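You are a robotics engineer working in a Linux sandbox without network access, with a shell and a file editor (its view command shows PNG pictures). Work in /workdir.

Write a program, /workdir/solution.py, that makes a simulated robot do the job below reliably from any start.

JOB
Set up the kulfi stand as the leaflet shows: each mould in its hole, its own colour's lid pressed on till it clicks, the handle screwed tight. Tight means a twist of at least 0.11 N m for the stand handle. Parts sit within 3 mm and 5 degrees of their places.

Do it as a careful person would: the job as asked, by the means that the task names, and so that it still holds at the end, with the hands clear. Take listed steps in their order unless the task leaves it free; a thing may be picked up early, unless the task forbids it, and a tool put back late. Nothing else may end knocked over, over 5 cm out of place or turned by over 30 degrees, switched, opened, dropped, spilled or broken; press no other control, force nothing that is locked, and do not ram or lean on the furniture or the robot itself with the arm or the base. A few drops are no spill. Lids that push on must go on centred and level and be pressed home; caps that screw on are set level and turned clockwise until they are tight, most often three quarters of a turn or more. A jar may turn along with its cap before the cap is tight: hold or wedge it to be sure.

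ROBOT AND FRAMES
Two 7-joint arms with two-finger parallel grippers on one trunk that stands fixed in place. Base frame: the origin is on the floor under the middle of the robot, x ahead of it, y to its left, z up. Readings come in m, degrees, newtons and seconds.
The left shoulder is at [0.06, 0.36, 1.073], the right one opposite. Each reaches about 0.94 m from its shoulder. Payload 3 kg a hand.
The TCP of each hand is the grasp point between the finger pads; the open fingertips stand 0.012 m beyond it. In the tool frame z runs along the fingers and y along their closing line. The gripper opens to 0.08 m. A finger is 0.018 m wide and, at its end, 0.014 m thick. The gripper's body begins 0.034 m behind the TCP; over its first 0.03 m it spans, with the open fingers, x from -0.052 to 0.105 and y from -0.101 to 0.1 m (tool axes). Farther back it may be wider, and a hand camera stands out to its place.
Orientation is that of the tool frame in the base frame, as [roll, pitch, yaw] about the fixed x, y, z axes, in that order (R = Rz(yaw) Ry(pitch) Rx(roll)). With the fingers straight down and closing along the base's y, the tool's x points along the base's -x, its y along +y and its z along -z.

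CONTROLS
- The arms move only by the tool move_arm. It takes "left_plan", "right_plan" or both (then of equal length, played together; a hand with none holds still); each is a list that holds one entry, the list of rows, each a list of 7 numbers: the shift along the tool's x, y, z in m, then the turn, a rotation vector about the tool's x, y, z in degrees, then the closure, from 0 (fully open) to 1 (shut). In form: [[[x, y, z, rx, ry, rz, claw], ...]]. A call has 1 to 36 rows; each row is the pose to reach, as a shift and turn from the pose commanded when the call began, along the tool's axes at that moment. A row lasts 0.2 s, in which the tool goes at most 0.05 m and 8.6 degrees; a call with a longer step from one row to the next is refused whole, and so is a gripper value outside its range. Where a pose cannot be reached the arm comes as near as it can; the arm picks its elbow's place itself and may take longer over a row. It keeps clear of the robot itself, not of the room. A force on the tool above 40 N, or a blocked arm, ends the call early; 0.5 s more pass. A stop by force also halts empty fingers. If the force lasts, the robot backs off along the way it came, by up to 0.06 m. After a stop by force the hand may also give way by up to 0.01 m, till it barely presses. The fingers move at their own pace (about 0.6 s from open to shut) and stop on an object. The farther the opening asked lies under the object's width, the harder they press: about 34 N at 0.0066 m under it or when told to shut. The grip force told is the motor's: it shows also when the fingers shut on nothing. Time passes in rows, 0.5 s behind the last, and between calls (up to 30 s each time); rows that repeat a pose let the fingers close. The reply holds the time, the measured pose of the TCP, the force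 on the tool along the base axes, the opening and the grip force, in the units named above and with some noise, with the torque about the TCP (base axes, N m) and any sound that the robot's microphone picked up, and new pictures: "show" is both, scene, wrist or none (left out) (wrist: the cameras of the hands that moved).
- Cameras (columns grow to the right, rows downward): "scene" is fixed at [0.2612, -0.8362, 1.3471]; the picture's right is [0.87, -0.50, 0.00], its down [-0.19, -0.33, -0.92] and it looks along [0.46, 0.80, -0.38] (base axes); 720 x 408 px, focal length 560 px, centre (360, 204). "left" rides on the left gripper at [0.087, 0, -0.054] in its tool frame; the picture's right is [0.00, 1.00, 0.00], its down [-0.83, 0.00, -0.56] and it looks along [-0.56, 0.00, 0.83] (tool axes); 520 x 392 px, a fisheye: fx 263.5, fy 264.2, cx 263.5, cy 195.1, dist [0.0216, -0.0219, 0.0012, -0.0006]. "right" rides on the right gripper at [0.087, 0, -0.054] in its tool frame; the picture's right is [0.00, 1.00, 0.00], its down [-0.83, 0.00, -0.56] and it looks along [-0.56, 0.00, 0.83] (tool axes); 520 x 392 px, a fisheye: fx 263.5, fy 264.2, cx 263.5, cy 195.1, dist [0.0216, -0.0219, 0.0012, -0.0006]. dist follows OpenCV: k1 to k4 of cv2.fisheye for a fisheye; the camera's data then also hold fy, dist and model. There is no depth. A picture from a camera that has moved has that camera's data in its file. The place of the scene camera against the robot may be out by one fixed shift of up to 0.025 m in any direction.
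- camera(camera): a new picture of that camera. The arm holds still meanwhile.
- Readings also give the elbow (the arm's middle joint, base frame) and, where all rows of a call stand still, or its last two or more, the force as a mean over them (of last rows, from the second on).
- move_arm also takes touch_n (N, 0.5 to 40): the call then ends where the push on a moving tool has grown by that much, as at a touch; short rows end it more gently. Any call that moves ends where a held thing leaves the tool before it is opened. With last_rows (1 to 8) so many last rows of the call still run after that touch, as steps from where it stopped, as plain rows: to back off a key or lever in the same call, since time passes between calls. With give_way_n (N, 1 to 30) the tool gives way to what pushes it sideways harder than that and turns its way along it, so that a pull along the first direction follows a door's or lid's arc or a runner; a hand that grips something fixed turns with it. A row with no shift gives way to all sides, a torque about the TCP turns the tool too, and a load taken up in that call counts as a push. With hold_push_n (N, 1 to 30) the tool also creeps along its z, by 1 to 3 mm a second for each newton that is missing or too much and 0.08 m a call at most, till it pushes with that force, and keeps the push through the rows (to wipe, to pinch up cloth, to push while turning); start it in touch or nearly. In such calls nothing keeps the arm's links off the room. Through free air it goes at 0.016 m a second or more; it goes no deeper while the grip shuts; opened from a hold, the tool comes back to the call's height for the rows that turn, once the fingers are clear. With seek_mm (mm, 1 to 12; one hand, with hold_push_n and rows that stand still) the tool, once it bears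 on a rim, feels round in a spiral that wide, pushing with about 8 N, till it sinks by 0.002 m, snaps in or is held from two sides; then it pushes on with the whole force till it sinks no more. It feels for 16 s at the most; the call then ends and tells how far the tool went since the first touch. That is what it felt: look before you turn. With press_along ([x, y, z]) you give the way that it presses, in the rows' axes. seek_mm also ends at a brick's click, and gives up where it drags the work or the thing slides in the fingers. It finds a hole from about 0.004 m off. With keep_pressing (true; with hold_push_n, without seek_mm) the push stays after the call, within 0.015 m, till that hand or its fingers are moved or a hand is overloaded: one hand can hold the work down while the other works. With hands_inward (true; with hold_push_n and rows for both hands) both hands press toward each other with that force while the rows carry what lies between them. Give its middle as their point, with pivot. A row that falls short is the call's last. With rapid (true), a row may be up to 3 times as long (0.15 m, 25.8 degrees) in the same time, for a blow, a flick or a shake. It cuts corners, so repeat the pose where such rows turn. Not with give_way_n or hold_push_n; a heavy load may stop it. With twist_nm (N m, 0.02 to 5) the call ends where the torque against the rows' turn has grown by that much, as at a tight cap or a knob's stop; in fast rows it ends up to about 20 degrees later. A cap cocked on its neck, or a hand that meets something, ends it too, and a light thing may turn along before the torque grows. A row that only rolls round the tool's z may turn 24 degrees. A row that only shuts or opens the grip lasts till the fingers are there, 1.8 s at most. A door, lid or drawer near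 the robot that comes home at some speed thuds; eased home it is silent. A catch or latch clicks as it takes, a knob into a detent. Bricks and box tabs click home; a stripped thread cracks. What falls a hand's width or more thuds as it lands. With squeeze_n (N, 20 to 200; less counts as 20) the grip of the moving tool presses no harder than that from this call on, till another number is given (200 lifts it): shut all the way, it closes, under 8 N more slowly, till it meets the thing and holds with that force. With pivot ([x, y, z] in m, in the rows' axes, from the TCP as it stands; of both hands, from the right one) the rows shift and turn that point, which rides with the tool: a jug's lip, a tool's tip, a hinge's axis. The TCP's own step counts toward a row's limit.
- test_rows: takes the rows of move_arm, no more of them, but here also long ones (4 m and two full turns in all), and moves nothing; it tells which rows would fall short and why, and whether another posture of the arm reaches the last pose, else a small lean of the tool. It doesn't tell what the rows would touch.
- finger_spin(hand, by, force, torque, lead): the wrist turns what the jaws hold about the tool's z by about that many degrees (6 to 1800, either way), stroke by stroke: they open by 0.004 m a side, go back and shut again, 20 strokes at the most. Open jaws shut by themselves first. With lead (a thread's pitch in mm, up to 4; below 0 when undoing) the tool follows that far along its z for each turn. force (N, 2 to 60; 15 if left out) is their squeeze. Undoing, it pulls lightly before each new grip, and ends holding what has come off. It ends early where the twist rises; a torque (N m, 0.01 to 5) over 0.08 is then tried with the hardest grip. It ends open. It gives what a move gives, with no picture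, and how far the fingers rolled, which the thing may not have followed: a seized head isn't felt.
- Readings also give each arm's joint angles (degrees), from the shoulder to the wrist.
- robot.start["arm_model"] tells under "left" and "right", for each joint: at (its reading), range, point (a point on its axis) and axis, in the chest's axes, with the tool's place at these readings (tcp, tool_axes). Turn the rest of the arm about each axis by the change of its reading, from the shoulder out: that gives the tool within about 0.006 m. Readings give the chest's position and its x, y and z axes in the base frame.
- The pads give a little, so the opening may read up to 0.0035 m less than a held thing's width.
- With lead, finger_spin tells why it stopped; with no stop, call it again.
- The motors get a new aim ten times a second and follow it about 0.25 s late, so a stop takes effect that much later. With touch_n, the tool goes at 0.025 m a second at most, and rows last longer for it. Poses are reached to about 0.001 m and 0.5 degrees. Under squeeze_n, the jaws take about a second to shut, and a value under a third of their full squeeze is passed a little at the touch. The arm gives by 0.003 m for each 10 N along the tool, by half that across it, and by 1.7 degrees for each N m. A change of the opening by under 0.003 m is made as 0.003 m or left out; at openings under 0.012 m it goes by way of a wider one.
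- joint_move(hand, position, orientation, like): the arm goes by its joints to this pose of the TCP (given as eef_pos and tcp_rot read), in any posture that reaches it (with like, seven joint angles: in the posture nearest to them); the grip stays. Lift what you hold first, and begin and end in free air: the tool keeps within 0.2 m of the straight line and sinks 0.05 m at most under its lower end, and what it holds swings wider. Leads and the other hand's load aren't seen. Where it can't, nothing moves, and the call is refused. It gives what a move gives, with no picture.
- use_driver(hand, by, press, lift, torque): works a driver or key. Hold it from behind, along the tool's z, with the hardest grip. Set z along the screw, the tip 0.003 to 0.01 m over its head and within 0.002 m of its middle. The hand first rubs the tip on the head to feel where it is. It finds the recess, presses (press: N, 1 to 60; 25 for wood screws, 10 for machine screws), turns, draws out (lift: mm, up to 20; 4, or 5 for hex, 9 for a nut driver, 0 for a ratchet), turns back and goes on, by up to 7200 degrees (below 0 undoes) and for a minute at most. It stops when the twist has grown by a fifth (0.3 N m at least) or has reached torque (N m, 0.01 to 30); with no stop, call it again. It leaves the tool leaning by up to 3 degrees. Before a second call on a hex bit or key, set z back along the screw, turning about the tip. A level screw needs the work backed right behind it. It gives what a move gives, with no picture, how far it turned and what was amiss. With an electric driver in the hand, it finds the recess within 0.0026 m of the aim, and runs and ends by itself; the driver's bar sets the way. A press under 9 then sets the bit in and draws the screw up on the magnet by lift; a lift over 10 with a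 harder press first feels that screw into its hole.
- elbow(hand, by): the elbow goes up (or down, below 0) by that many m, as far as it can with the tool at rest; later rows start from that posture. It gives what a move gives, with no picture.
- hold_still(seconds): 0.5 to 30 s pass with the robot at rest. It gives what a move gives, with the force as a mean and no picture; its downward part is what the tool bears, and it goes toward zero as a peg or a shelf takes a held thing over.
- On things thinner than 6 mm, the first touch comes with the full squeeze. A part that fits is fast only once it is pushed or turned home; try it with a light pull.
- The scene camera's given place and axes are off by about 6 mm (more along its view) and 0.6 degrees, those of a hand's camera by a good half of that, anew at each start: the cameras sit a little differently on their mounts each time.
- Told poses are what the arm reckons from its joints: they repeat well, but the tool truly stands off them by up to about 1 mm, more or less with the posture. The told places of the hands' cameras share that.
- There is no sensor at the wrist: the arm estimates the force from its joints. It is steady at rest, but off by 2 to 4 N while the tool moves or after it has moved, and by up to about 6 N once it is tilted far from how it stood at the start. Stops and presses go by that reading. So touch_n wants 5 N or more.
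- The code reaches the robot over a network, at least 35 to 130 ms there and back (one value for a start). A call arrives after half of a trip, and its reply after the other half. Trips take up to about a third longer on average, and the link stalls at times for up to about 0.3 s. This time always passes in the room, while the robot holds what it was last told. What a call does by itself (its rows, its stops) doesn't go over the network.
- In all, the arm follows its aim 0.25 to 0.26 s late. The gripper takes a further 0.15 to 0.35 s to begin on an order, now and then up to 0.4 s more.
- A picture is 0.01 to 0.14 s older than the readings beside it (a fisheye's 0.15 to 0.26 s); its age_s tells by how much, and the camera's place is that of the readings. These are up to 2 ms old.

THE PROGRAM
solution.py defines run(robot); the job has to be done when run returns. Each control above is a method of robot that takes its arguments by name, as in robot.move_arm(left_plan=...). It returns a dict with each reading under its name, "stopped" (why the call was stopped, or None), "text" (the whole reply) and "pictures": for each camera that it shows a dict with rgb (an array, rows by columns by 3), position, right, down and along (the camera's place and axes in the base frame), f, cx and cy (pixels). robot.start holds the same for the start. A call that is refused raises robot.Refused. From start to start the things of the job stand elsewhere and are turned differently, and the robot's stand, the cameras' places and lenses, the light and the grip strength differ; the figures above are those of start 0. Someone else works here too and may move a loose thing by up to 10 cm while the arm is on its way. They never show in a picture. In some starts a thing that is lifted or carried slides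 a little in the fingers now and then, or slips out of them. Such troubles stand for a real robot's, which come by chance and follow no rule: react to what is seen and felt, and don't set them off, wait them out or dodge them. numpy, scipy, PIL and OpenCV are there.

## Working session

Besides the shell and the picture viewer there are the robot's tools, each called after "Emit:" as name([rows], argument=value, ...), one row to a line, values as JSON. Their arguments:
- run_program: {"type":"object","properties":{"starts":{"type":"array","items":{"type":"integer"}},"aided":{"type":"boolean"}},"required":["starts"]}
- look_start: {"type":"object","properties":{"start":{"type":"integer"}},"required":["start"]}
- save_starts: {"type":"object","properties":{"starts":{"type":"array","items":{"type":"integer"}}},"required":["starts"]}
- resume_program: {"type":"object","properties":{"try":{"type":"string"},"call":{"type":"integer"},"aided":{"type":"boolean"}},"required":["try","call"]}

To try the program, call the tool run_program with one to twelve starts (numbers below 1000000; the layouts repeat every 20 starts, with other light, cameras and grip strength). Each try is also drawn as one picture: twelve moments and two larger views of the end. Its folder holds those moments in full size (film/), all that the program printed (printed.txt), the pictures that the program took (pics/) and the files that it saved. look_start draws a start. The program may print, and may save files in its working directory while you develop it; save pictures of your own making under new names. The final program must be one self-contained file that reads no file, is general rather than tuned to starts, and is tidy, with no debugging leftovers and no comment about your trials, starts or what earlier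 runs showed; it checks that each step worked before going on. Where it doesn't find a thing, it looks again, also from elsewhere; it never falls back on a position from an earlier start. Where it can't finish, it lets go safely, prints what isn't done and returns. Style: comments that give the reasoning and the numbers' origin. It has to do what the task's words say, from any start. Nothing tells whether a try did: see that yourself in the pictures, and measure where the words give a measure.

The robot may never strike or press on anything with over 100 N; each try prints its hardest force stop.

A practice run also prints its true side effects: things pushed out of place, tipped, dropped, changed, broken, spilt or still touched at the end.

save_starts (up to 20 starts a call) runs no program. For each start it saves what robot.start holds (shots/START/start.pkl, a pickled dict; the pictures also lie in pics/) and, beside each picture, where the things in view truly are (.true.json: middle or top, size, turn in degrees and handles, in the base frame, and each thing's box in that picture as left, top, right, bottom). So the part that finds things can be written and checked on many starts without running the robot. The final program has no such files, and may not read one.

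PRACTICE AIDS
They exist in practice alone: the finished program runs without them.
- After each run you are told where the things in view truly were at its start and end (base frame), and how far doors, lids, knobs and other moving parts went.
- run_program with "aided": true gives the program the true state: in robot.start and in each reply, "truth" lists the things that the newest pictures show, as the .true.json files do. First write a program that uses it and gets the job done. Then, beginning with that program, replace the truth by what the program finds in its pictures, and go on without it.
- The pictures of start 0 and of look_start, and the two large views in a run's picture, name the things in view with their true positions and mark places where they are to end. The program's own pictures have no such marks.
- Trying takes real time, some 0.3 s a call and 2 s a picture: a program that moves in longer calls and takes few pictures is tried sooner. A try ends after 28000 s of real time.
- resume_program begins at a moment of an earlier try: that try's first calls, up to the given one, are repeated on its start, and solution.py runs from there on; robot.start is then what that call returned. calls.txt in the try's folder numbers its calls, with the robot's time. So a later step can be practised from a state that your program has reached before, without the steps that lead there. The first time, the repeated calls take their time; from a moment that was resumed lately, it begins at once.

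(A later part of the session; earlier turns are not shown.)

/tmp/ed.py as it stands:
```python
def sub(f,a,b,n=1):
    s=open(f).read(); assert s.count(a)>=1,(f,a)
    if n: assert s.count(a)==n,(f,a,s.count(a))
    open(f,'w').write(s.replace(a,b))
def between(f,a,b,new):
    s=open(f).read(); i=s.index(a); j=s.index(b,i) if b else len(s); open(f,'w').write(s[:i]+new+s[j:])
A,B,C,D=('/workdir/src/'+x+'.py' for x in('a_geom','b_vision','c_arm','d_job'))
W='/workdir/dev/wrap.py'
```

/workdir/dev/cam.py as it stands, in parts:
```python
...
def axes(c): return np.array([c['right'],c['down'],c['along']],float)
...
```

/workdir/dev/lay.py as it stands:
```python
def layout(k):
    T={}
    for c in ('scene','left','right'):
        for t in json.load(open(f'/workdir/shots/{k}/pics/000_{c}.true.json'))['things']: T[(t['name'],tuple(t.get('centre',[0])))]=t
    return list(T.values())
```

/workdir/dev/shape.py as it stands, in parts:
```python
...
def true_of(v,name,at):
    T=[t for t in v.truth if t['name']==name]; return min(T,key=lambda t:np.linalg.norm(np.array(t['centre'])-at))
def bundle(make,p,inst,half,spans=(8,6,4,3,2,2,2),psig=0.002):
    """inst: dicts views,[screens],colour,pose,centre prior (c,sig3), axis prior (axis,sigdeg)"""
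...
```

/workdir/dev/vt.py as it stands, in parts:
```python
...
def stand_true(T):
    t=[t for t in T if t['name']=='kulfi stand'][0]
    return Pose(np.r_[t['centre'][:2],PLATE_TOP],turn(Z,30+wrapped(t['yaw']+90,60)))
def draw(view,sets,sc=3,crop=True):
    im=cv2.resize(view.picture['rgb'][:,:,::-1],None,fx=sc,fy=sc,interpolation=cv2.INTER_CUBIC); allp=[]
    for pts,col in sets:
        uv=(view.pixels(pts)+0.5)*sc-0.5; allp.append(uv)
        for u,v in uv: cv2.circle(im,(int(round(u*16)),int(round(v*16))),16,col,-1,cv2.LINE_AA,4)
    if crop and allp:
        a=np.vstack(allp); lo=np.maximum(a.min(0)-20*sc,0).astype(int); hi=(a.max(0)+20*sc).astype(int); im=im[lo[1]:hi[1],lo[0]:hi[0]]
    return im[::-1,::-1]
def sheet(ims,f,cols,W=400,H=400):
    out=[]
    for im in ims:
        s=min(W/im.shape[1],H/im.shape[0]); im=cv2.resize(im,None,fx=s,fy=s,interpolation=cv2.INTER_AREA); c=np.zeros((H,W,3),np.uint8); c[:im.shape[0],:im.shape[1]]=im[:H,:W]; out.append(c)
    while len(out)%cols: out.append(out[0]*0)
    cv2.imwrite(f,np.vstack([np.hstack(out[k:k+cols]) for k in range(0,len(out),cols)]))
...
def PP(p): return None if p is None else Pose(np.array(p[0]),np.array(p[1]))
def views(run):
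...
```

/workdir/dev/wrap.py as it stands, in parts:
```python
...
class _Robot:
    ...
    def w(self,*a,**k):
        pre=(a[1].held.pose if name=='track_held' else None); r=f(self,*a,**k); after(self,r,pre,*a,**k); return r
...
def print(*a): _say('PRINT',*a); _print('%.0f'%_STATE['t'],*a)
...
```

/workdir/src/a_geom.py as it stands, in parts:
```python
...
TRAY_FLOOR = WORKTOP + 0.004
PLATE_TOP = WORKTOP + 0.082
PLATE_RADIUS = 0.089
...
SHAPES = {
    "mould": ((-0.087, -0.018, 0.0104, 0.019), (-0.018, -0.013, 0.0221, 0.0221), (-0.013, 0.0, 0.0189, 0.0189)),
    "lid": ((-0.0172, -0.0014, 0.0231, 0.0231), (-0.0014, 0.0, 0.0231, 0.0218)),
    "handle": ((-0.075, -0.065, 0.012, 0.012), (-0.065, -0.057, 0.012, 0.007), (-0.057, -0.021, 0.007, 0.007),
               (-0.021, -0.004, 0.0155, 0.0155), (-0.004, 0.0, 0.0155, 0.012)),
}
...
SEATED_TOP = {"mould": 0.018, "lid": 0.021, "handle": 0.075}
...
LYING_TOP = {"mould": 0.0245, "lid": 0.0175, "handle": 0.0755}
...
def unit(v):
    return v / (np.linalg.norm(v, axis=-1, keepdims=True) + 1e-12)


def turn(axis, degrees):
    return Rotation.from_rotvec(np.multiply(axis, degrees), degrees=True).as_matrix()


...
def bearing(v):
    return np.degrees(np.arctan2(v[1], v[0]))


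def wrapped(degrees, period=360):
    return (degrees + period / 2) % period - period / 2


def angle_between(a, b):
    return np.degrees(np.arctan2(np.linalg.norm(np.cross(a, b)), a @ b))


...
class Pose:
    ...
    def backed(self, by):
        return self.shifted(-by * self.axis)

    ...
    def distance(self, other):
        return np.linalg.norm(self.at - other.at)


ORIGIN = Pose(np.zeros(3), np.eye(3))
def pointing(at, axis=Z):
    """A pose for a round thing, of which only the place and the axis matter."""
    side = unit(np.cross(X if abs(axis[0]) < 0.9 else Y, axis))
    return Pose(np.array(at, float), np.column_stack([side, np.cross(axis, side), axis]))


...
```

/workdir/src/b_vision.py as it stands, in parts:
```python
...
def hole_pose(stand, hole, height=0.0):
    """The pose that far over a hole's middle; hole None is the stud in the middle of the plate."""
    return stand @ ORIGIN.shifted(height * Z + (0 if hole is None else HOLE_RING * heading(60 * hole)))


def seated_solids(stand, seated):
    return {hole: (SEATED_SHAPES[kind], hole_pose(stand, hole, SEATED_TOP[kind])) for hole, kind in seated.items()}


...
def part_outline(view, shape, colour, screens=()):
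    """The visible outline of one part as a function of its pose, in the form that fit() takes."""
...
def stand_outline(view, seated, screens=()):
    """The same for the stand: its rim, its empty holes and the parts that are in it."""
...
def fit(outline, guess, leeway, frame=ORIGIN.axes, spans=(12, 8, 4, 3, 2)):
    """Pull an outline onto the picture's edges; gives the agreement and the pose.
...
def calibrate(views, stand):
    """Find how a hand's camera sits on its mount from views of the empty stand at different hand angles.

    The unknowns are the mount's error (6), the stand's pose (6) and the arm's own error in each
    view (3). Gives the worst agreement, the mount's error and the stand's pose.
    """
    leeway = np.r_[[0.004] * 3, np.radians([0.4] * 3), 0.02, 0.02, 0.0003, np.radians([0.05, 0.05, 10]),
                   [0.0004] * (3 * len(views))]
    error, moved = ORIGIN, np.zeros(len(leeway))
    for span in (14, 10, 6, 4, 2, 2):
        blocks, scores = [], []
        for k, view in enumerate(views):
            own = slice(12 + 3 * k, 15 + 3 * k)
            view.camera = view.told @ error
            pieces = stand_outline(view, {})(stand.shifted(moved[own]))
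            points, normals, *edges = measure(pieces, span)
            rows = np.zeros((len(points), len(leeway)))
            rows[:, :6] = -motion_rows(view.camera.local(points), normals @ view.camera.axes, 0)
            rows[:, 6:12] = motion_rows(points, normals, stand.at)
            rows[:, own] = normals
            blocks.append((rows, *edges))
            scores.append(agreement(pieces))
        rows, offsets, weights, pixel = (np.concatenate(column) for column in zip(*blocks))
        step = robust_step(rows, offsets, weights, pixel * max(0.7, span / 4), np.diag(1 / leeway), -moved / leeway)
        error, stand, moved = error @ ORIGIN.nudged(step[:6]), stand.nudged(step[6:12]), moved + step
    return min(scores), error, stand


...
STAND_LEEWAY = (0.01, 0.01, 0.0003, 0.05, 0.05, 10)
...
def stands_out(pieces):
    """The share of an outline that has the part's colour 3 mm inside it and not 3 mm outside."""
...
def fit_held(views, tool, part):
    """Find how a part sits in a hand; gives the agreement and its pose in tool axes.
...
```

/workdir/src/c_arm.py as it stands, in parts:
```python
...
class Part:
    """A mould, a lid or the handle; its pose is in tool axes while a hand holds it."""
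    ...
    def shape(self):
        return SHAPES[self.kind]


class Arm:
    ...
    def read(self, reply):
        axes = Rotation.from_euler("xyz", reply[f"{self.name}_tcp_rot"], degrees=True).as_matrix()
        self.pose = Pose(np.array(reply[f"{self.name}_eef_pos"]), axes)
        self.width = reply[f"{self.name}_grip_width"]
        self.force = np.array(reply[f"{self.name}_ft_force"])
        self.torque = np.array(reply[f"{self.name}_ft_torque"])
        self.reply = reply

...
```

```bash
cd /workdir && grep -h CAL runs/011_*/log.txt | cut -c1-110; grep -E "HELD|STAND|PICK" runs/011_start99/log.txt | sed -E 's/ +/ /g; s/, /,/g' | cut -c1-170 | awk '$1>262' | head -70
```

```text
  10.8 #4 CAL left [1.8, -0.1, -0.6] [0.13, 0.15, 0.21] err [0.3, -0.2, 4.0] tilt 0.2/0
  21.8 #8 CAL right [-0.2, 1.0, -2.6] [0.0, -0.3, -0.31] err [0.5, -0.3, 4.0] tilt 0.2/0
  10.9 #4 CAL left [-1.3, -0.0, 1.8] [-0.02, 0.07, 0.08] err [0.2, 1.0, 2.3] tilt 0.1/0
  22.5 #8 CAL right [3.6, 0.8, 4.2] [-0.23, 0.16, 0.11] err [0.7, 0.0, 2.3] tilt 0.1/0
  10.1 #4 CAL left [0.6, 0.1, 5.5] [-0.22, -0.08, -0.09] err [0.3, 0.1, 2.1] tilt 0.2/0
  21.0 #8 CAL right [1.9, -1.0, 2.5] [0.1, 0.3, 0.19] err [0.6, -0.5, 2.1] tilt 0.2/0
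  10.2 #4 CAL left [-0.4, 1.1, -0.6] [-0.34, 0.21, 0.13] err [-0.0, 1.1, 0.9] tilt 0.1/0
  21.4 #8 CAL right [1.5, 2.6, 3.7] [-0.03, 0.07, 0.09] err [0.6, 0.4, 0.9] tilt 0.1/0
  10.5 #4 CAL left [-2.3, -0.5, -0.2] [0.17, 0.06, 0.1] err [1.6, -0.7, -0.1] tilt 0.1/0
  21.7 #8 CAL right [-0.2, -1.2, -0.9] [0.07, 0.0, 0.05] err [0.2, -0.3, -0.1] tilt 0.1/0
  10.5 #4 CAL left [-0.8, -0.1, 1.8] [0.18, 0.09, 0.11] err [-0.5, -1.9, -0.5] tilt 0.1/0
  21.7 #8 CAL right [0.2, -3.5, -6.3] [-0.11, -0.06, -0.0] err [-1.4, -0.4, -0.5] tilt 0.1/0
  10.4 #4 CAL left [-0.5, 1.1, -5.5] [-0.31, 0.02, 0.03] err [-0.5, -0.0, 0.4] tilt 0.2/0
  21.5 #8 CAL right [2.3, 2.0, 2.3] [-0.14, 0.11, 0.04] err [-0.3, -0.2, 0.4] tilt 0.2/0
  11.0 #4 CAL left [0.7, -1.8, -0.6] [0.1, 0.07, 0.03] err [0.5, -0.4, -7.3] tilt 0.2/0
  23.1 #8 CAL right [3.2, -0.6, 5.0] [-0.2, 0.21, 0.12] err [0.1, 0.0, -7.2] tilt 0.2/0
 267.4 #127 PICK right mould green merit 12.0 [0.0,-10.0,0.0] err [-4.2,-14.7,-0.5] tilt 81.0/80
 269.9 #128 PICK right mould green merit 12.0 [4.0,-10.0,0.0] err [-1.2,-0.9,-0.5] tilt 81.0/80
 271.2 #129 PICK right mould green merit 12.0 [5.0,-10.0,-0.0] err [-1.5,-0.3,-3.1] tilt 81.0/80
 287.1 #136 HELD mould q 0.38 change [-2.3,-1.0,4.5] [0.0,-1.0,0.3] | fit err [0.9,7.8,-6.2] tilt 35.0/33 | prior err [0.2,2.2,-5.1] tilt 36.0/33 kept
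 300.6 #142 HELD mould q 0.58 change [-8.9,-1.0,8.6] [0.9,-0.5,-0.2] | fit err [4.8,-3.0,-9.5] tilt 1.0/2 | prior err [-4.6,2.3,-2.6] tilt 0.0/2 
 300.6 #142 STAND q 0.75 moved 0.7 err [-0.5,-0.8,-6.9] tilt 0.1/0 yaw 35.2
 310.2 #147 STAND q 0.78 moved 3.1 err [-0.1,-0.5,-7.1] tilt 0.1/0 yaw 36.3
 315.4 #149 PICK left lid pink merit 12.0 [0.0,-10.0,0.0] err [-4.8,1.7,-0.0] tilt 0.0/0
 319.1 #150 PICK left lid pink merit 12.0 [0.0,-10.0,0.0] err [-8.7,0.2,-0.0] tilt 0.1/0
 329.9 #155 HELD lid q 0.61 change [-7.8,-0.2,8.7] [-0.7,-0.5,0.1] | fit err [0.1,-0.2,-6.6] tilt 1.0/0 | prior err [-6.4,6.4,0.6] tilt 0.1/0 
 329.9 #155 STAND q 0.75 moved 1.2 err [-0.6,0.3,-7.3] tilt 0.1/0 yaw 36.5
 340.0 #161 STAND q 0.78 moved 1.2 err [0.4,-0.3,-7.1] tilt 0.1/0 yaw 36.5
 340.0 #161 PICK left lid orange merit 12.0 [0.0,-15.0,0.0] err [-3.8,-0.8,-0.0] tilt 0.0/0
 343.4 #162 PICK left lid orange merit 12.0 [0.0,-15.0,0.0] err [1.1,-0.7,-6.6] tilt 0.1/0
 355.8 #168 HELD lid q 0.87 change [0.5,-1.3,-0.0] [-0.5,-0.6,0.1] | fit err [1.1,-0.2,-6.9] tilt 0.7/0 | prior err [0.3,0.8,-6.8] tilt 0.1/0 kept
 355.8 #168 STAND q 0.78 moved 1.2 err [0.8,0.5,-6.9] tilt 0.1/0 yaw 36.2
 366.3 #174 STAND q 0.82 moved 1.1 err [0.3,-0.4,-6.4] tilt 0.1/0 yaw 36.3
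 369.2 #175 PICK right lid green merit 12.0 [0.0,-10.0,0.0] err [-4.0,-1.0,-0.0] tilt 0.0/0
 371.1 #176 PICK right lid green merit 12.0 [0.0,-10.0,0.0] err [-0.9,-0.3,-6.1] tilt 0.1/0
 382.4 #182 HELD lid q 0.70 change [-0.2,-0.4,0.3] [0.2,0.4,-0.0] | fit err [0.2,-1.3,-6.5] tilt 0.8/0 | prior err [-0.1,-1.0,-6.2] tilt 0.3/0 kept
 382.4 #182 STAND q 0.75 moved 1.4 err [-1.0,-0.4,-6.1] tilt 0.1/0 yaw 36.3
 392.5 #188 STAND q 0.78 moved 0.7 err [-0.7,-0.2,-6.0] tilt 0.1/0 yaw 36.6
 392.5 #188 PICK right lid pink merit 12.0 [10.0,-10.0,0.0] err [-2.6,-2.7,-0.1] tilt 0.0/0
 395.2 #189 PICK right lid pink merit 12.0 [10.0,-10.0,0.0] err [-0.5,-0.5,-5.5] tilt 0.1/0
 405.1 #194 HELD lid q 0.79 change [-0.5,-0.5,1.3] [-0.4,0.2,0.1] | fit err [-0.0,-0.8,-6.2] tilt 0.4/0 | prior err [-0.8,-0.6,-5.0] tilt 0.1/0 kept
 405.1 #194 STAND q 0.83 moved 0.8 err [-1.2,-0.6,-6.0] tilt 0.1/0 yaw 36.5
 415.1 #200 STAND q 0.85 moved 1.4 err [-0.0,0.0,-6.1] tilt 0.1/0 yaw 36.7
 423.1 #204 PICK left lid green merit 12.0 [-15.0,-10.0,-0.0] err [-2.8,1.4,-0.0] tilt 0.0/0
 425.5 #205 PICK left lid green merit 12.0 [-10.0,-10.0,0.0] err [-8.1,2.2,-0.0] tilt 0.0/0
 435.1 #210 HELD lid q 0.39 change [-10.2,-0.9,9.2] [0.1,-1.1,-0.0] | fit err [1.9,-1.5,-7.5] tilt 1.1/0 | prior err [-8.9,3.4,-0.2] tilt 0.1/0 kept
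 435.1 #210 STAND q 0.70 moved 1.0 err [0.6,-0.1,-6.5] tilt 0.1/0 yaw 37.0
 439.4 #214 HELD lid q 0.39 change [-9.5,-1.0,8.8] [0.4,0.1,-0.1] | fit err [0.7,-1.4,-7.0] tilt 0.4/1 | prior err [-9.2,3.3,0.1] tilt 0.1/1 kept
 439.4 #214 STAND q 0.75 moved 0.6 err [0.5,-0.4,-7.0] tilt 0.1/0 yaw 36.8
 460.1 #220 HELD lid q 0.23 change [-2.3,-0.3,-1.1] [-0.0,6.5,0.0] | fit err [-7.5,1.8,1.1] tilt 6.5/15 | prior err [-8.4,2.5,-0.4] tilt 0.2/15 kept
 460.1 #220 STAND q 0.04 moved 8.5 err [1.4,-1.2,-7.2] tilt 0.1/0 yaw 35.4
 574.5 #284 PICK right handle white merit 12.0 [0.0,-10.0,0.0] err [-5.6,4.4,-0.0] tilt 0.0/0
 580.3 #287 PICK right handle white merit 12.0 [0.0,-10.0,0.0] err [-6.2,4.8,-0.0] tilt 0.0/0
 586.2 #290 PICK right handle white merit 12.0 [0.0,-10.0,0.0] err [-5.5,4.2,-0.0] tilt 0.0/0
 596.0 #297 PICK right handle white merit 12.0 [0.0,-10.0,0.0] err [-5.7,4.4,-0.0] tilt 0.0/0
 602.0 #300 PICK right handle white merit 12.0 [0.0,-10.0,0.0] err [-5.9,4.6,-0.0] tilt 0.0/0
 608.1 #303 PICK right handle white merit 12.0 [0.0,-10.0,0.0] err [-6.4,4.9,-0.0] tilt 0.0/0
 617.5 #310 PICK right handle white merit 12.0 [0.0,-10.0,0.0] err [-5.4,4.2,-0.0] tilt 0.0/0
 623.3 #313 PICK right handle white merit 12.0 [0.0,-10.0,0.0] err [-5.5,4.5,-0.0] tilt 0.0/0
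 629.3 #316 PICK right handle white merit 12.0 [0.0,-10.0,0.0] err [-5.6,4.7,-0.0] tilt 0.0/0
 638.5 #323 PICK right handle white merit 12.0 [0.0,-10.0,0.0] err [-5.7,4.4,-0.0] tilt 0.0/0
 644.3 #326 PICK right handle white merit 12.0 [0.0,-10.0,0.0] err [-5.6,4.4,-0.0] tilt 0.0/0
 646.6 #327 PICK right handle white merit 12.0 [0.0,-10.0,0.0] err [-3.1,-0.1,-2.5] tilt 0.0/0
 657.1 #332 HELD handle q 0.58 change [-1.4,-0.1,3.3] [0.1,-4.2,-0.0] | fit err [1.9,0.2,-6.1] tilt 4.4/0 | prior err [-2.1,-2.4,-3.2] tilt 0.2/0 
 657.1 #332 STAND q 0.81 moved 10.6 err [0.7,-0.4,-7.1] tilt 0.1/0 yaw 28.9
 658.8 #333 HELD handle q 0.66 change [0.5,0.0,-1.2] [0.3,1.1,-0.0] | fit err [0.3,-1.0,-4.7] tilt 1.1/4 | prior err [1.3,-0.1,-5.8] tilt 0.1/4 kept
 658.8 #333 STAND q 0.79 moved 0.6 err [0.4,-0.8,-6.9] tilt 0.1/0 yaw 29.0
 664.0 #337 HELD handle q 0.65 change [0.1,-0.2,-0.9] [0.3,0.9,-0.0] | fit err [0.5,-0.7,-4.8] tilt 1.0/4 | prior err [1.0,-0.0,-5.7] tilt 0.1/4 kept
 664.0 #337 STAND q 0.79 moved 0.2 err [0.2,-0.7,-6.9] tilt 0.1/0 yaw 29.0
 679.8 #345 STAND q 0.73 moved 4.5 err [0.3,1.6,-7.3] tilt 0.1/0 yaw 28.5
 770.7 #393 STAND q 0.76 moved 6.4 err [0.4,-1.1,-7.3] tilt 0.1/0 yaw 25.6
```

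```bash
cd /workdir && cat > /tmp/t6.py <<'EOF'
exec(open('/workdir/dev/shape.py').read())
V=views('011_start99'); ims=[]
for k,v in enumerate(V): print(k,v.d['hand'][0],v.d['call'],v.who.split('/')[-1][:6],end='; ')
sel=[2,3,4,5,6,7]+[k for k,v in enumerate(V) if v.d['call'] in(92,101)]+[k for k,v in enumerate(V) if 'handle/pick' in v.who][:2]+[k for k,v in enumerate(V) if 'lid/lower_on' in v.who][-2:]
sheet([draw(V[k],[],sc=1,crop=False) for k in sel],'v/a.png',4,400,302)
EOF
python3 /tmp/t6.py
```

```text
0 l 0 find_s; 1 r 0 find_s; 2 l 2 calibr; 3 l 3 calibr; 4 l 4 calibr; 5 r 6 calibr; 6 r 7 calibr; 7 r 8 calibr; 8 l 10 survey; 9 r 11 survey; 10 r 12 pick; 11 l 18 hand_o; 12 r 19 hand_o; 13 l 25 line_u; 14 l 30 back_o; 15 r 32 pick; 16 r 33 pick; 17 l 39 hand_o; 18 r 40 hand_o; 19 l 46 line_u; 20 l 51 back_o; 21 l 52 pick; 22 r 58 hand_o; 23 l 59 hand_o; 24 r 65 line_u; 25 r 70 back_o; 26 l 72 pick; 27 r 78 hand_o; 28 l 79 hand_o; 29 r 85 line_u; 30 r 90 back_o; 31 l 92 pick; 32 l 101 pick; 33 l 110 pick; 34 l 119 pick; 35 r 128 pick; 36 r 129 pick; 37 l 135 hand_o; 38 r 136 hand_o; 39 l 142 line_u; 40 l 147 back_o; 41 l 148 survey; 42 r 149 survey; 43 l 150 pick; 44 l 155 line_u; 45 l 161 back_o; 46 l 162 pick; 47 l 168 line_u; 48 l 174 back_o; 49 r 176 pick; 50 r 182 line_u; 51 r 188 back_o; 52 r 189 pick; 53 r 194 line_u; 54 r 200 back_o; 55 l 201 loose_; 56 r 202 loose_; 57 l 203 loose_; 58 l 205 pick; 59 l 210 line_u; 60 l 214 line_u; 61 l 220 line_u; 62 l 231 loose_; 63 r 232 loose_; 64 l 233 loose_; 65 r 235 loose_; 66 l 237 loose_; 67 r 239 loose_; 68 l 241 loose_; 69 r 243 loose_; 70 l 249 loose_; 71 r 250 loose_; 72 l 251 loose_; 73 r 253 loose_; 74 l 255 loose_; 75 r 257 loose_; 76 l 259 loose_; 77 r 261 loose_; 78 l 267 loose_; 79 r 268 loose_; 80 l 269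 loose_; 81 r 271 loose_; 82 l 273 loose_; 83 r 275 loose_; 84 l 277 loose_; 85 r 279 loose_; 86 r 285 pick; 87 l 286 loose_; 88 r 287 loose_; 89 r 288 pick; 90 l 289 loose_; 91 r 290 loose_; 92 r 291 pick; 93 l 292 loose_; 94 r 293 loose_; 95 r 298 pick; 96 l 299 loose_; 97 r 300 loose_; 98 r 301 pick; 99 l 302 loose_; 100 r 303 loose_; 101 r 304 pick; 102 l 305 loose_; 103 r 306 loose_; 104 r 311 pick; 105 l 312 loose_; 106 r 313 loose_; 107 r 314 pick; 108 l 315 loose_; 109 r 316 loose_; 110 r 317 pick; 111 l 318 loose_; 112 r 319 loose_; 113 r 324 pick; 114 l 325 loose_; 115 r 326 loose_; 116 r 327 pick; 117 r 332 line_u; 118 r 333 line_u; 119 r 337 line_u; 120 r 343 back_o; 121 l 345 tighte; 122 l 392 tighte; 
```

View /workdir/v/a.png

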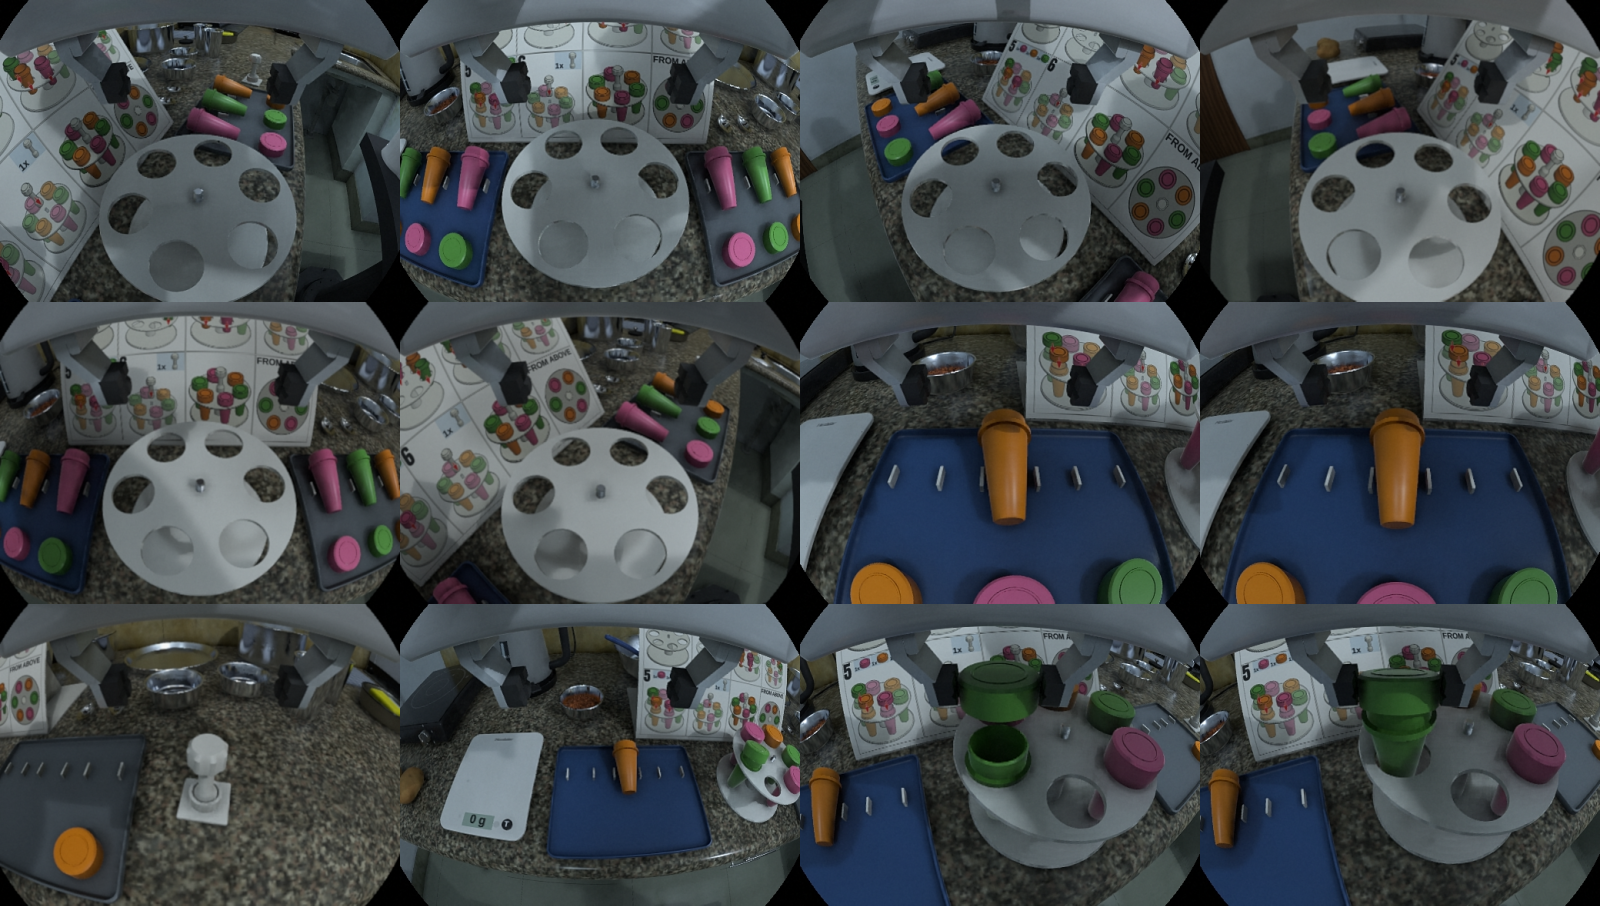

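```bash
cd /workdir && python3 - <<'EOF'
exec(open('/tmp/ed.py').read())
sub(B,'''def seated_solids(''','''def levelled(stand):
    """A fit lets the stand's height and tilt give a little; they are known, and must not drift from fit to fit."""
    return Pose(np.r_[stand.at[:2], PLATE_TOP], turn(Z, bearing(stand.axes[:, 0])))


def seated_solids(''')
sub(B,'''    error, moved = ORIGIN, np.zeros(len(leeway))''','''    error, stand, moved = ORIGIN, levelled(stand), np.zeros(len(leeway))''')
EOF
cat >> dev/vt.py <<'EOF'
def recal(V,say=False):
    for hand in('left','right'):
        vs=[v for v in V if 'calibrate_camera' in v.who and v.d['hand']==hand][-3:]
        q,e,s=calibrate(vs,vs[0].stand)
        if say: print(hand,'%.2f'%q,e.at*1e3,Rotation.from_matrix(e.axes).as_rotvec(degrees=True),(s.at-stand_true(vs[1].truth).at)*1e3)
        off=s.at-stand_true(vs[1].truth).at; off[2]=0
        for v in V:
            if v.d['hand']==hand: v.camera=v.told@e; v.calibrated=True; v.off=off
    return V
RUNS=['010_start16']+['011_start%d'%k for k in(20,27,32,41,48,65,74,99)]
EOF
cat > /tmp/t7.py <<'EOF'
exec(open('/workdir/dev/shape.py').read())
inst=[];instl=[];instm=[]
for run in RUNS:
  V=recal(views(run),True); seen=set()
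  for k,v in enumerate(V):
    if v.who.endswith('set_handle/pick'): last=v
    if 'set_handle/lower_on' in v.who and 'h' not in seen:
        seen.add('h')
        for w,tag,sig in((last,'lying',(.0006,.0006,.0003)),(v,'line',(.0006,)*3)):
            t=true_of(w,'stand handle',w.tool.at); c=np.array(t['centre'])+w.off
            if t['tilt']<1: inst.append(dict(tag=tag+run[-2:],views=[w],colour='white',pose=pointing(c+.0375*Z),c=c,csig=sig,axis=Z,asig=.2))
pickle.dump([{**I,'views':[(v.picture,v.tool.at,v.tool.axes,v.d['width'],v.camera.at,v.camera.axes) for v in I['views']],'pose':(I['pose'].at,I['pose'].axes)} for I in inst],open('/tmp/hinst.pkl','wb'))
sheet([draw(v,[(part_outline(v,SHAPES['handle'],I['colour'])(I['pose'])[0][2],(0,0,255))],sc=7) for I in inst for v in I['views']][:12],'v/a.png',6,280,480)
EOF
python3 /tmp/t7.py
```

```text
left 0.82 [-1.86  0.5  -2.47] [0.16 0.1  0.06] [-0.02 -1.93 -0.01]
right 0.80 [-3.52 -0.62  2.02] [-0.25  0.15  0.16] [-0.85 -1.15  0.01]
left 0.83 [ 1.64 -2.37  2.41] [0.26 0.18 0.22] [ 0.19 -0.33  0.03]
right 0.77 [-0.11 -1.41  0.4 ] [ 0.11 -0.29 -0.27] [ 0.33 -0.13  0.02]
left 0.81 [-1.41 -1.46  3.51] [0.02 0.08 0.08] [0.1  0.94 0.03]
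right 0.80 [ 3.64 -0.66  5.86] [-0.2   0.18  0.12] [0.64 0.16 0.03]
left 0.71 [ 0.3  -1.04  7.06] [-0.15 -0.   -0.05] [0.25 0.09 0.03]
right 0.82 [ 1.66 -2.23  4.05] [0.14 0.37 0.26] [ 0.5  -0.35  0.03]
left 0.82 [-0.54  0.49  0.06] [-0.32  0.26  0.17] [-0.04  1.11  0.01]
right 0.81 [1.33 1.93 4.3 ] [-0.05  0.12  0.12] [0.56 0.54 0.01]
left 0.75 [-2.1  -0.49 -0.27] [0.15 0.02 0.08] [ 1.57 -0.7  -0.  ]
right 0.80 [-0.05 -1.12 -1.04] [ 0.06 -0.04  0.01] [ 0.17 -0.36  0.  ]
left 0.73 [-0.63  0.16  1.47] [0.15 0.04 0.07] [-0.43 -1.98  0.02]
right 0.75 [ 0.36 -3.15 -6.61] [-0.11 -0.12 -0.05] [-1.4  -0.53 -0.01]
left 0.77 [-0.53  0.57 -5.26] [-0.38  0.01  0.06] [-0.48 -0.03 -0.02]
right 0.88 [2.28 1.46 2.56] [-0.21  0.12  0.02] [-0.24 -0.21  0.01]
left 0.68 [ 1.19  3.04 -5.84] [ 0.07 -0.02 -0.05] [ 0.66 -0.25 -0.03]
right 0.79 [ 3.4   4.35 -0.17] [-0.19  0.1   0.03] [ 0.23 -0.36 -0.02]
```

View /workdir/v/a.png

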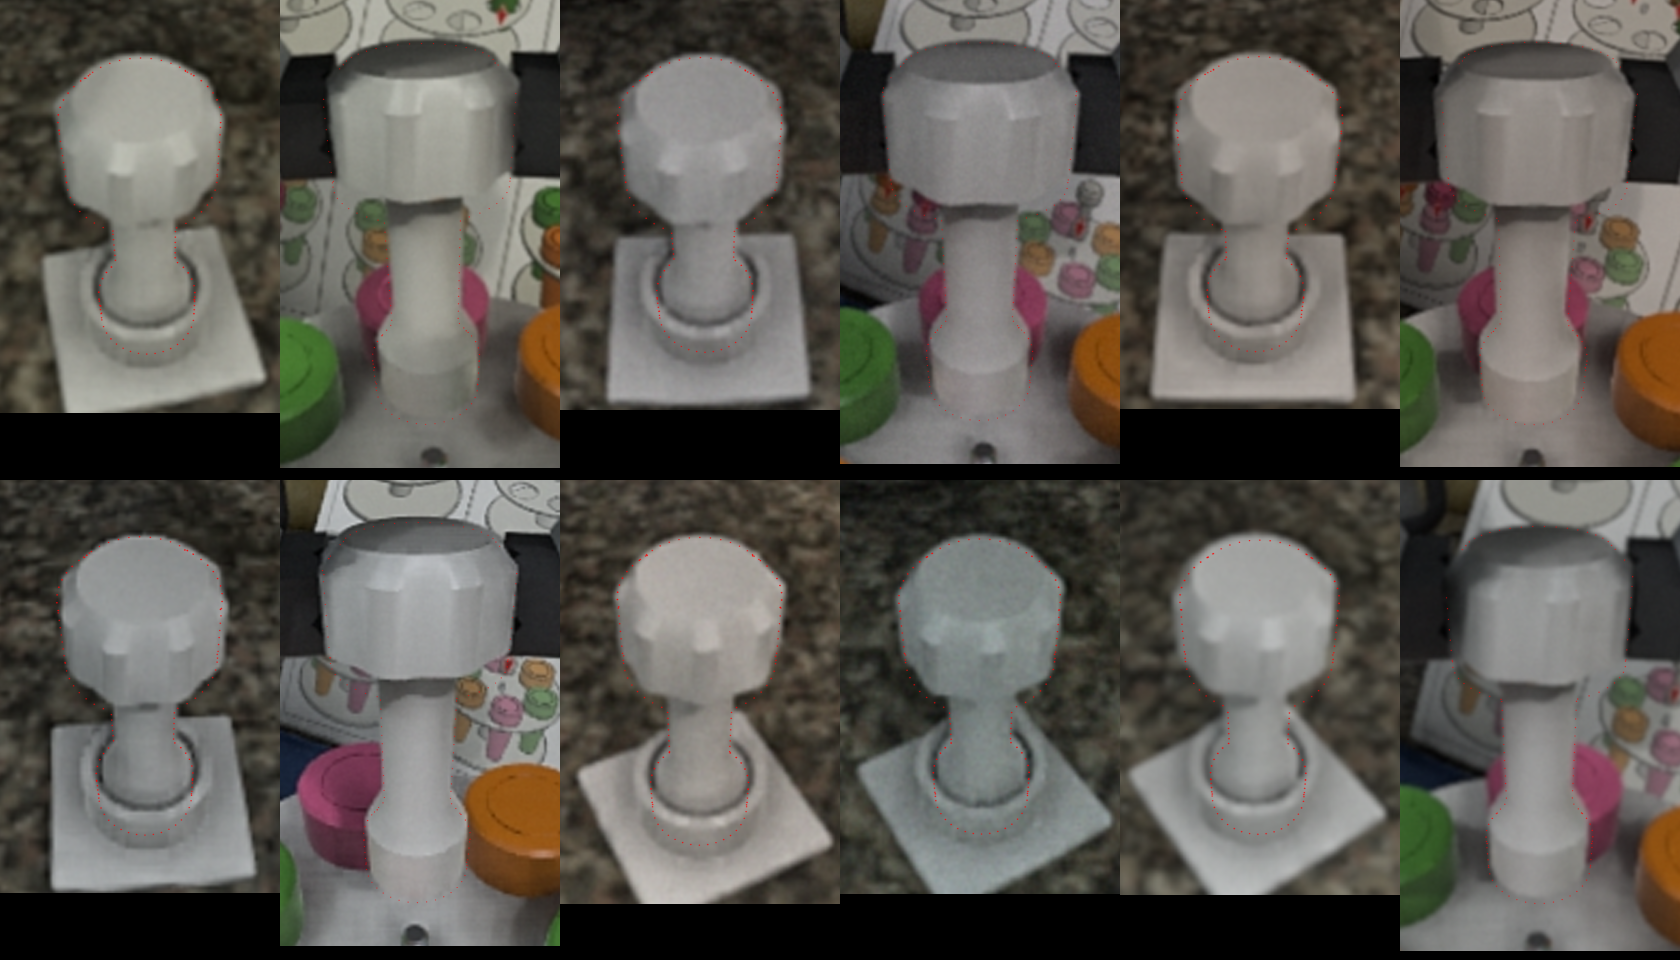

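```bash
cd /workdir && cat > /tmp/t7.py <<'EOF'
exec(open('/workdir/dev/shape.py').read())
inst=[];instl=[];instm=[]
for run in RUNS:
  V=recal(views(run)); seen=set()
  for k,v in enumerate(V):
    if v.who.endswith('set_handle/pick'): last=v
    if 'set_handle/lower_on' in v.who and 'h' not in seen:
        seen.add('h')
        for w,tag,sig in((last,'lying',(.0004,.0004,.0003)),(v,'line',(.0004,)*3)):
            t=true_of(w,'stand handle',w.tool.at); c=np.array(t['centre'])+w.off
            if t['tilt']<1: inst.append(dict(tag=tag+run[-2:],views=[w],colour='white',pose=pointing(c+.0375*Z),c=c,csig=sig,axis=Z,asig=.2))
    if 'back_out' in v.who and 'handle' not in v.who and k%2==0:
        kind='mould' if 'mould' in v.who else 'lid'
        nm=('kulfi mould','mould lid')[kind=='lid']
        t=min([t for t in v.truth if nm in t['name']],key=lambda t:np.linalg.norm((np.array(t['centre'])-v.tool.at)[:2])); c=np.r_[(np.array(t['centre'])+v.off)[:2],PLATE_TOP+SEATED_TOP[kind]]
        (instm if kind=='mould' else instl).append(dict(tag=run[-2:],views=[v],colour=t['name'].split()[0],pose=pointing(c),c=c,csig=(.0005,.0005,.00001),axis=Z,asig=.1))
import io,contextlib
def quiet(*a,**k):
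    f=io.StringIO()
    with contextlib.redirect_stdout(f): p=bundle(*a,**k)
    print('\n'.join(f.getvalue().split('\n')[:2])); I=a[2]; E=np.array([(i['pose'].backed(a[3]).at-i['c'])*1e3 for i in I]); print(len(I),'err mean',E.mean(0),'sd',E.std(0),'q',np.mean([i['q'] for i in I])); return p
mk=lambda p:((p[0],p[1],p[2],p[2]),(p[1],p[3],p[2],p[4]),(p[3],p[5],p[4],p[4]),(p[5],p[6],p[7],p[7]),(p[6],p[9],p[7],p[8]))
quiet(mk,[-.075,-.065,.012,-.057,.007,-.021,-.004,.0155,.012,0.],inst,.0375)
quiet(lambda p:mk([0,0,0,0,0,*p])[3:],[-.021,-.004,.0155,.012,0.],[i for i in inst if 'lying' in i['tag']],.0375)
quiet(lambda p:((p[0],p[1],p[2],p[2]),(p[1],p[3],p[4],p[4])),[-.018,-.013,.0221,0.,.0189],instm,0)
quiet(lambda p:((p[0],-.017,p[1],p[1]),(-.017,p[2],p[3],p[3]),(p[2],p[4],p[3],p[5])),[-.021,.0221,-.0014,.0231,0.,.0218],instl,0)
EOF
python3 /tmp/t7.py
```

```text
p [-74.13 -60.6   11.   -52.03   7.09 -17.53  -3.78  15.75  13.28  -0.33] 
sd [0.36 0.24 0.05 0.42 0.05 0.17 0.19 0.04 0.26 0.3 ]
16 err mean [0.01 0.02 0.03] sd [0.34 0.38 0.15] q 0.7463813101564819
p [-16.92  -3.58  15.74  12.48   0.55] 
sd [0.25 0.21 0.06 0.46 0.49]
9 err mean [0.03 0.03 0.01] sd [0.24 0.4  0.15] q 0.8781850865989879
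p [-16.95 -13.75  22.57  -0.84  19.47] 
sd [0.18 0.27 0.04 0.16 0.07]
28 err mean [-0.07  0.16 -0.  ] sd [0.44 0.43 0.  ] q 0.963057542375686
p [-20.6   22.64  -0.47  23.07  -0.56  23.14] 
sd [0.28 0.1  0.12 0.04 0.13 0.05]
26 err mean [-0.02  0.14  0.  ] sd [0.54 0.35 0.  ] q 0.9541361160099465
```

```bash
cd /workdir && python3 - <<'EOF'
exec(open('/tmp/ed.py').read())
between(A,'    "handle": ((-0.075','# A mould on its side','''    "handle": ((-0.0745, -0.061, 0.011, 0.011), (-0.061, -0.052, 0.011, 0.007), (-0.052, -0.0175, 0.007, 0.007),
               (-0.0175, -0.0037, 0.0157, 0.0157), (-0.0037, 0.0, 0.0157, 0.013)),
}
KNOB_SHAPE = SHAPES["handle"][3:]
STAND_SHAPE = ((-0.082, 0.0, PLATE_RADIUS, PLATE_RADIUS),)
# How far each part's top stands over the plate when it is home, and what shows of it there.
SEATED_TOP = {"mould": 0.018, "lid": 0.0207, "handle": 0.075}
SEATED_SHAPES = {"mould": ((-0.017, -0.0137, 0.0225, 0.0225), (-0.0137, -0.0008, 0.0194, 0.0194)),
                 "lid": ((-0.0203, -0.017, 0.0225, 0.0225), *SHAPES["lid"]), "handle": SHAPES["handle"]}
''')
EOF
cat > /tmp/t8.py <<'EOF'
exec(open('/workdir/dev/shape.py').read())
from collections import defaultdict
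R=defaultdict(list); NM={'mould':'kulfi mould','lid':'mould lid','handle':'stand handle'}; HALF={'mould':.044,'lid':.0085,'handle':.0375}
def near(v,kind,at): return min([t for t in v.truth if NM[kind] in t['name']],key=lambda t:np.linalg.norm(np.array(t['centre'])-at))
def inview(v,e):  # error in (forward, sideways, up) of the hand
    f=unit(np.cross(v.tool.axes[:,1],Z)); return np.array([e@f,e@np.cross(Z,f),e[2]])*1e3
for run in RUNS:
  V=recal(views(run))
  for k,v in enumerate(V):
    if run=='011_start99' and k>60: continue
    kind=v.who.split('/')[0][4:]
    if v.who.endswith('/pick'):
        t=near(v,kind,v.tool.backed(-.07).at); col='white' if kind=='handle' else t['name'].split()[0]; c=np.array(t['centre'])+v.off
        g=[PP(x[2]) for x in v.d['loose'] if x[:2]==(kind,col)]; g=min(g,key=lambda p:np.linalg.norm(p.at-c))
        if np.linalg.norm(g.backed(HALF[kind]).at-c)>.012: continue
        g=Pose(np.r_[g.at[:2],TRAY_FLOOR+LYING_TOP[kind]],g.axes); o=part_outline(v,KNOB_SHAPE if kind=='handle' else SHAPES[kind],col)
        for nm,zl in(('fix',.0002),('free',.005)):
            q,p=fit(o,g,(.01,.01,zl,.3,.3,10)); R['pick',kind,nm].append([*inview(v,p.backed(HALF[kind]).at-c),q,stands_out(o(p))])
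    if v.held:
        kind,col,loc,tool=list(v.held.values())[0]
        if 'hand_over' in v.who:
            if k+1>=len(V) or 'hand_over' not in V[k+1].who: continue
            vs=[v,V[k+1]]; nm='two'
        else: vs=[v]; nm='one'
        q,p=fit_held(vs,tool,Part(kind,col,loc)); w=tool@p; t=near(v,kind,w.backed(HALF[kind]).at)
        R['held',kind,nm].append([*inview(v,w.backed(HALF[kind]).at-t['centre']-v.off),q,(angle_between(w.axis,Z)-t['tilt'])])
    if 'line_up' in v.who or 'back_out' in v.who:
        seated=dict(v.seated); scr=[]
        if v.held: kind,col,loc,tool=list(v.held.values())[0]; scr=[(SHAPES[kind],tool@p)]
        else:
            if kind=='handle': continue
            seated[min(range(6),key=lambda h:hole_pose(v.stand,h).distance(v.tool))]=kind
        q,s=fit(stand_outline(v,seated,scr),levelled(v.stand),STAND_LEEWAY); T=stand_true(v.truth)
        R['stand',kind,v.who[-4:]].append([*inview(v,s.at-T.at-v.off),q,wrapped(bearing(s.axes[:,0])-bearing(T.axes[:,0]),60)])
for k in sorted(R):
    a=np.array(R[k]); print(k,len(a),'mean',a.mean(0),'sd',a.std(0),'max',abs(a[:,:3]).max(0),'qmin %.2f %.2f'%(a[:,3].min(),a[:,4].min()))
EOF
python3 /tmp/t8.py
```

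```text
('held', 'handle', 'one') 11 mean [-0.77  0.17  1.14  0.8   0.54] sd [0.85 0.39 0.51 0.05 1.08] max [1.5  0.93 2.27] qmin 0.73 -0.31
('held', 'lid', 'one') 54 mean [-0.15  0.02  0.5   0.83  0.57] sd [0.68 0.46 0.6  0.13 0.51] max [1.68 1.2  1.8 ] qmin 0.40 -0.60
('held', 'mould', 'one') 53 mean [ 1.66  0.11 -0.91  0.87  0.4 ] sd [1.1  0.45 0.67 0.12 0.93] max [4.77 0.92 2.37] qmin 0.50 -1.26
('held', 'mould', 'two') 53 mean [ 0.27 -0.16  0.18  0.82 -0.02] sd [1.13 0.64 0.39 0.11 0.94] max [2.56 1.39 1.06] qmin 0.51 -1.57
('pick', 'handle', 'fix') 8 mean [-0.    0.03  0.    0.98  0.94] sd [0.42 0.54 0.01 0.01 0.01] max [0.89 1.   0.02] qmin 0.97 0.92
('pick', 'handle', 'free') 8 mean [ 0.    0.03 -0.01  0.98  0.94] sd [0.36 0.54 0.38 0.01 0.01] max [0.56 1.02 0.89] qmin 0.96 0.93
('pick', 'lid', 'fix') 54 mean [ 0.13 -0.    0.03  0.94  0.95] sd [0.55 0.51 0.09 0.08 0.06] max [1.36 1.46 0.2 ] qmin 0.70 0.76
('pick', 'lid', 'free') 54 mean [ 0.26  0.01 -0.01  0.96  0.96] sd [0.94 0.5  0.94 0.05 0.06] max [2.78 1.44 2.77] qmin 0.75 0.77
('pick', 'mould', 'fix') 59 mean [-0.   -0.19 -0.24  0.86  0.96] sd [0.93 0.51 0.08 0.12 0.04] max [3.18 1.21 0.44] qmin 0.55 0.86
('pick', 'mould', 'free') 59 mean [-1.54 -0.18  1.88  0.96  0.95] sd [0.97 0.56 0.83 0.06 0.05] max [3.87 1.23 3.23] qmin 0.84 0.84
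('stand', 'handle', 'e_up') 11 mean [-0.05  0.04  0.74  0.91 -0.41] sd [0.36 0.51 0.31 0.03 0.51] max [0.78 0.87 1.14] qmin 0.87 -1.14
('stand', 'lid', 'e_up') 54 mean [-0.49 -0.06  0.45  0.8  -0.29] sd [0.66 0.67 0.35 0.08 0.5 ] max [2.06 1.72 1.34] qmin 0.47 -1.31
('stand', 'lid', 'look') 52 mean [-0.38 -0.06  0.67  0.83 -0.23] sd [0.67 0.63 0.32 0.07 0.49] max [1.63 1.62 1.26] qmin 0.67 -1.36
('stand', 'mould', 'e_up') 53 mean [-0.38 -0.01 -0.03  0.86 -0.03] sd [0.59 0.62 0.16 0.04 0.49] max [1.9  1.38 0.36] qmin 0.79 -1.24
('stand', 'mould', 'look') 53 mean [-0.61  0.01  0.06  0.88 -0.06] sd [0.59 0.67 0.23 0.03 0.49] max [1.87 1.65 0.67] qmin 0.77 -1.19
```

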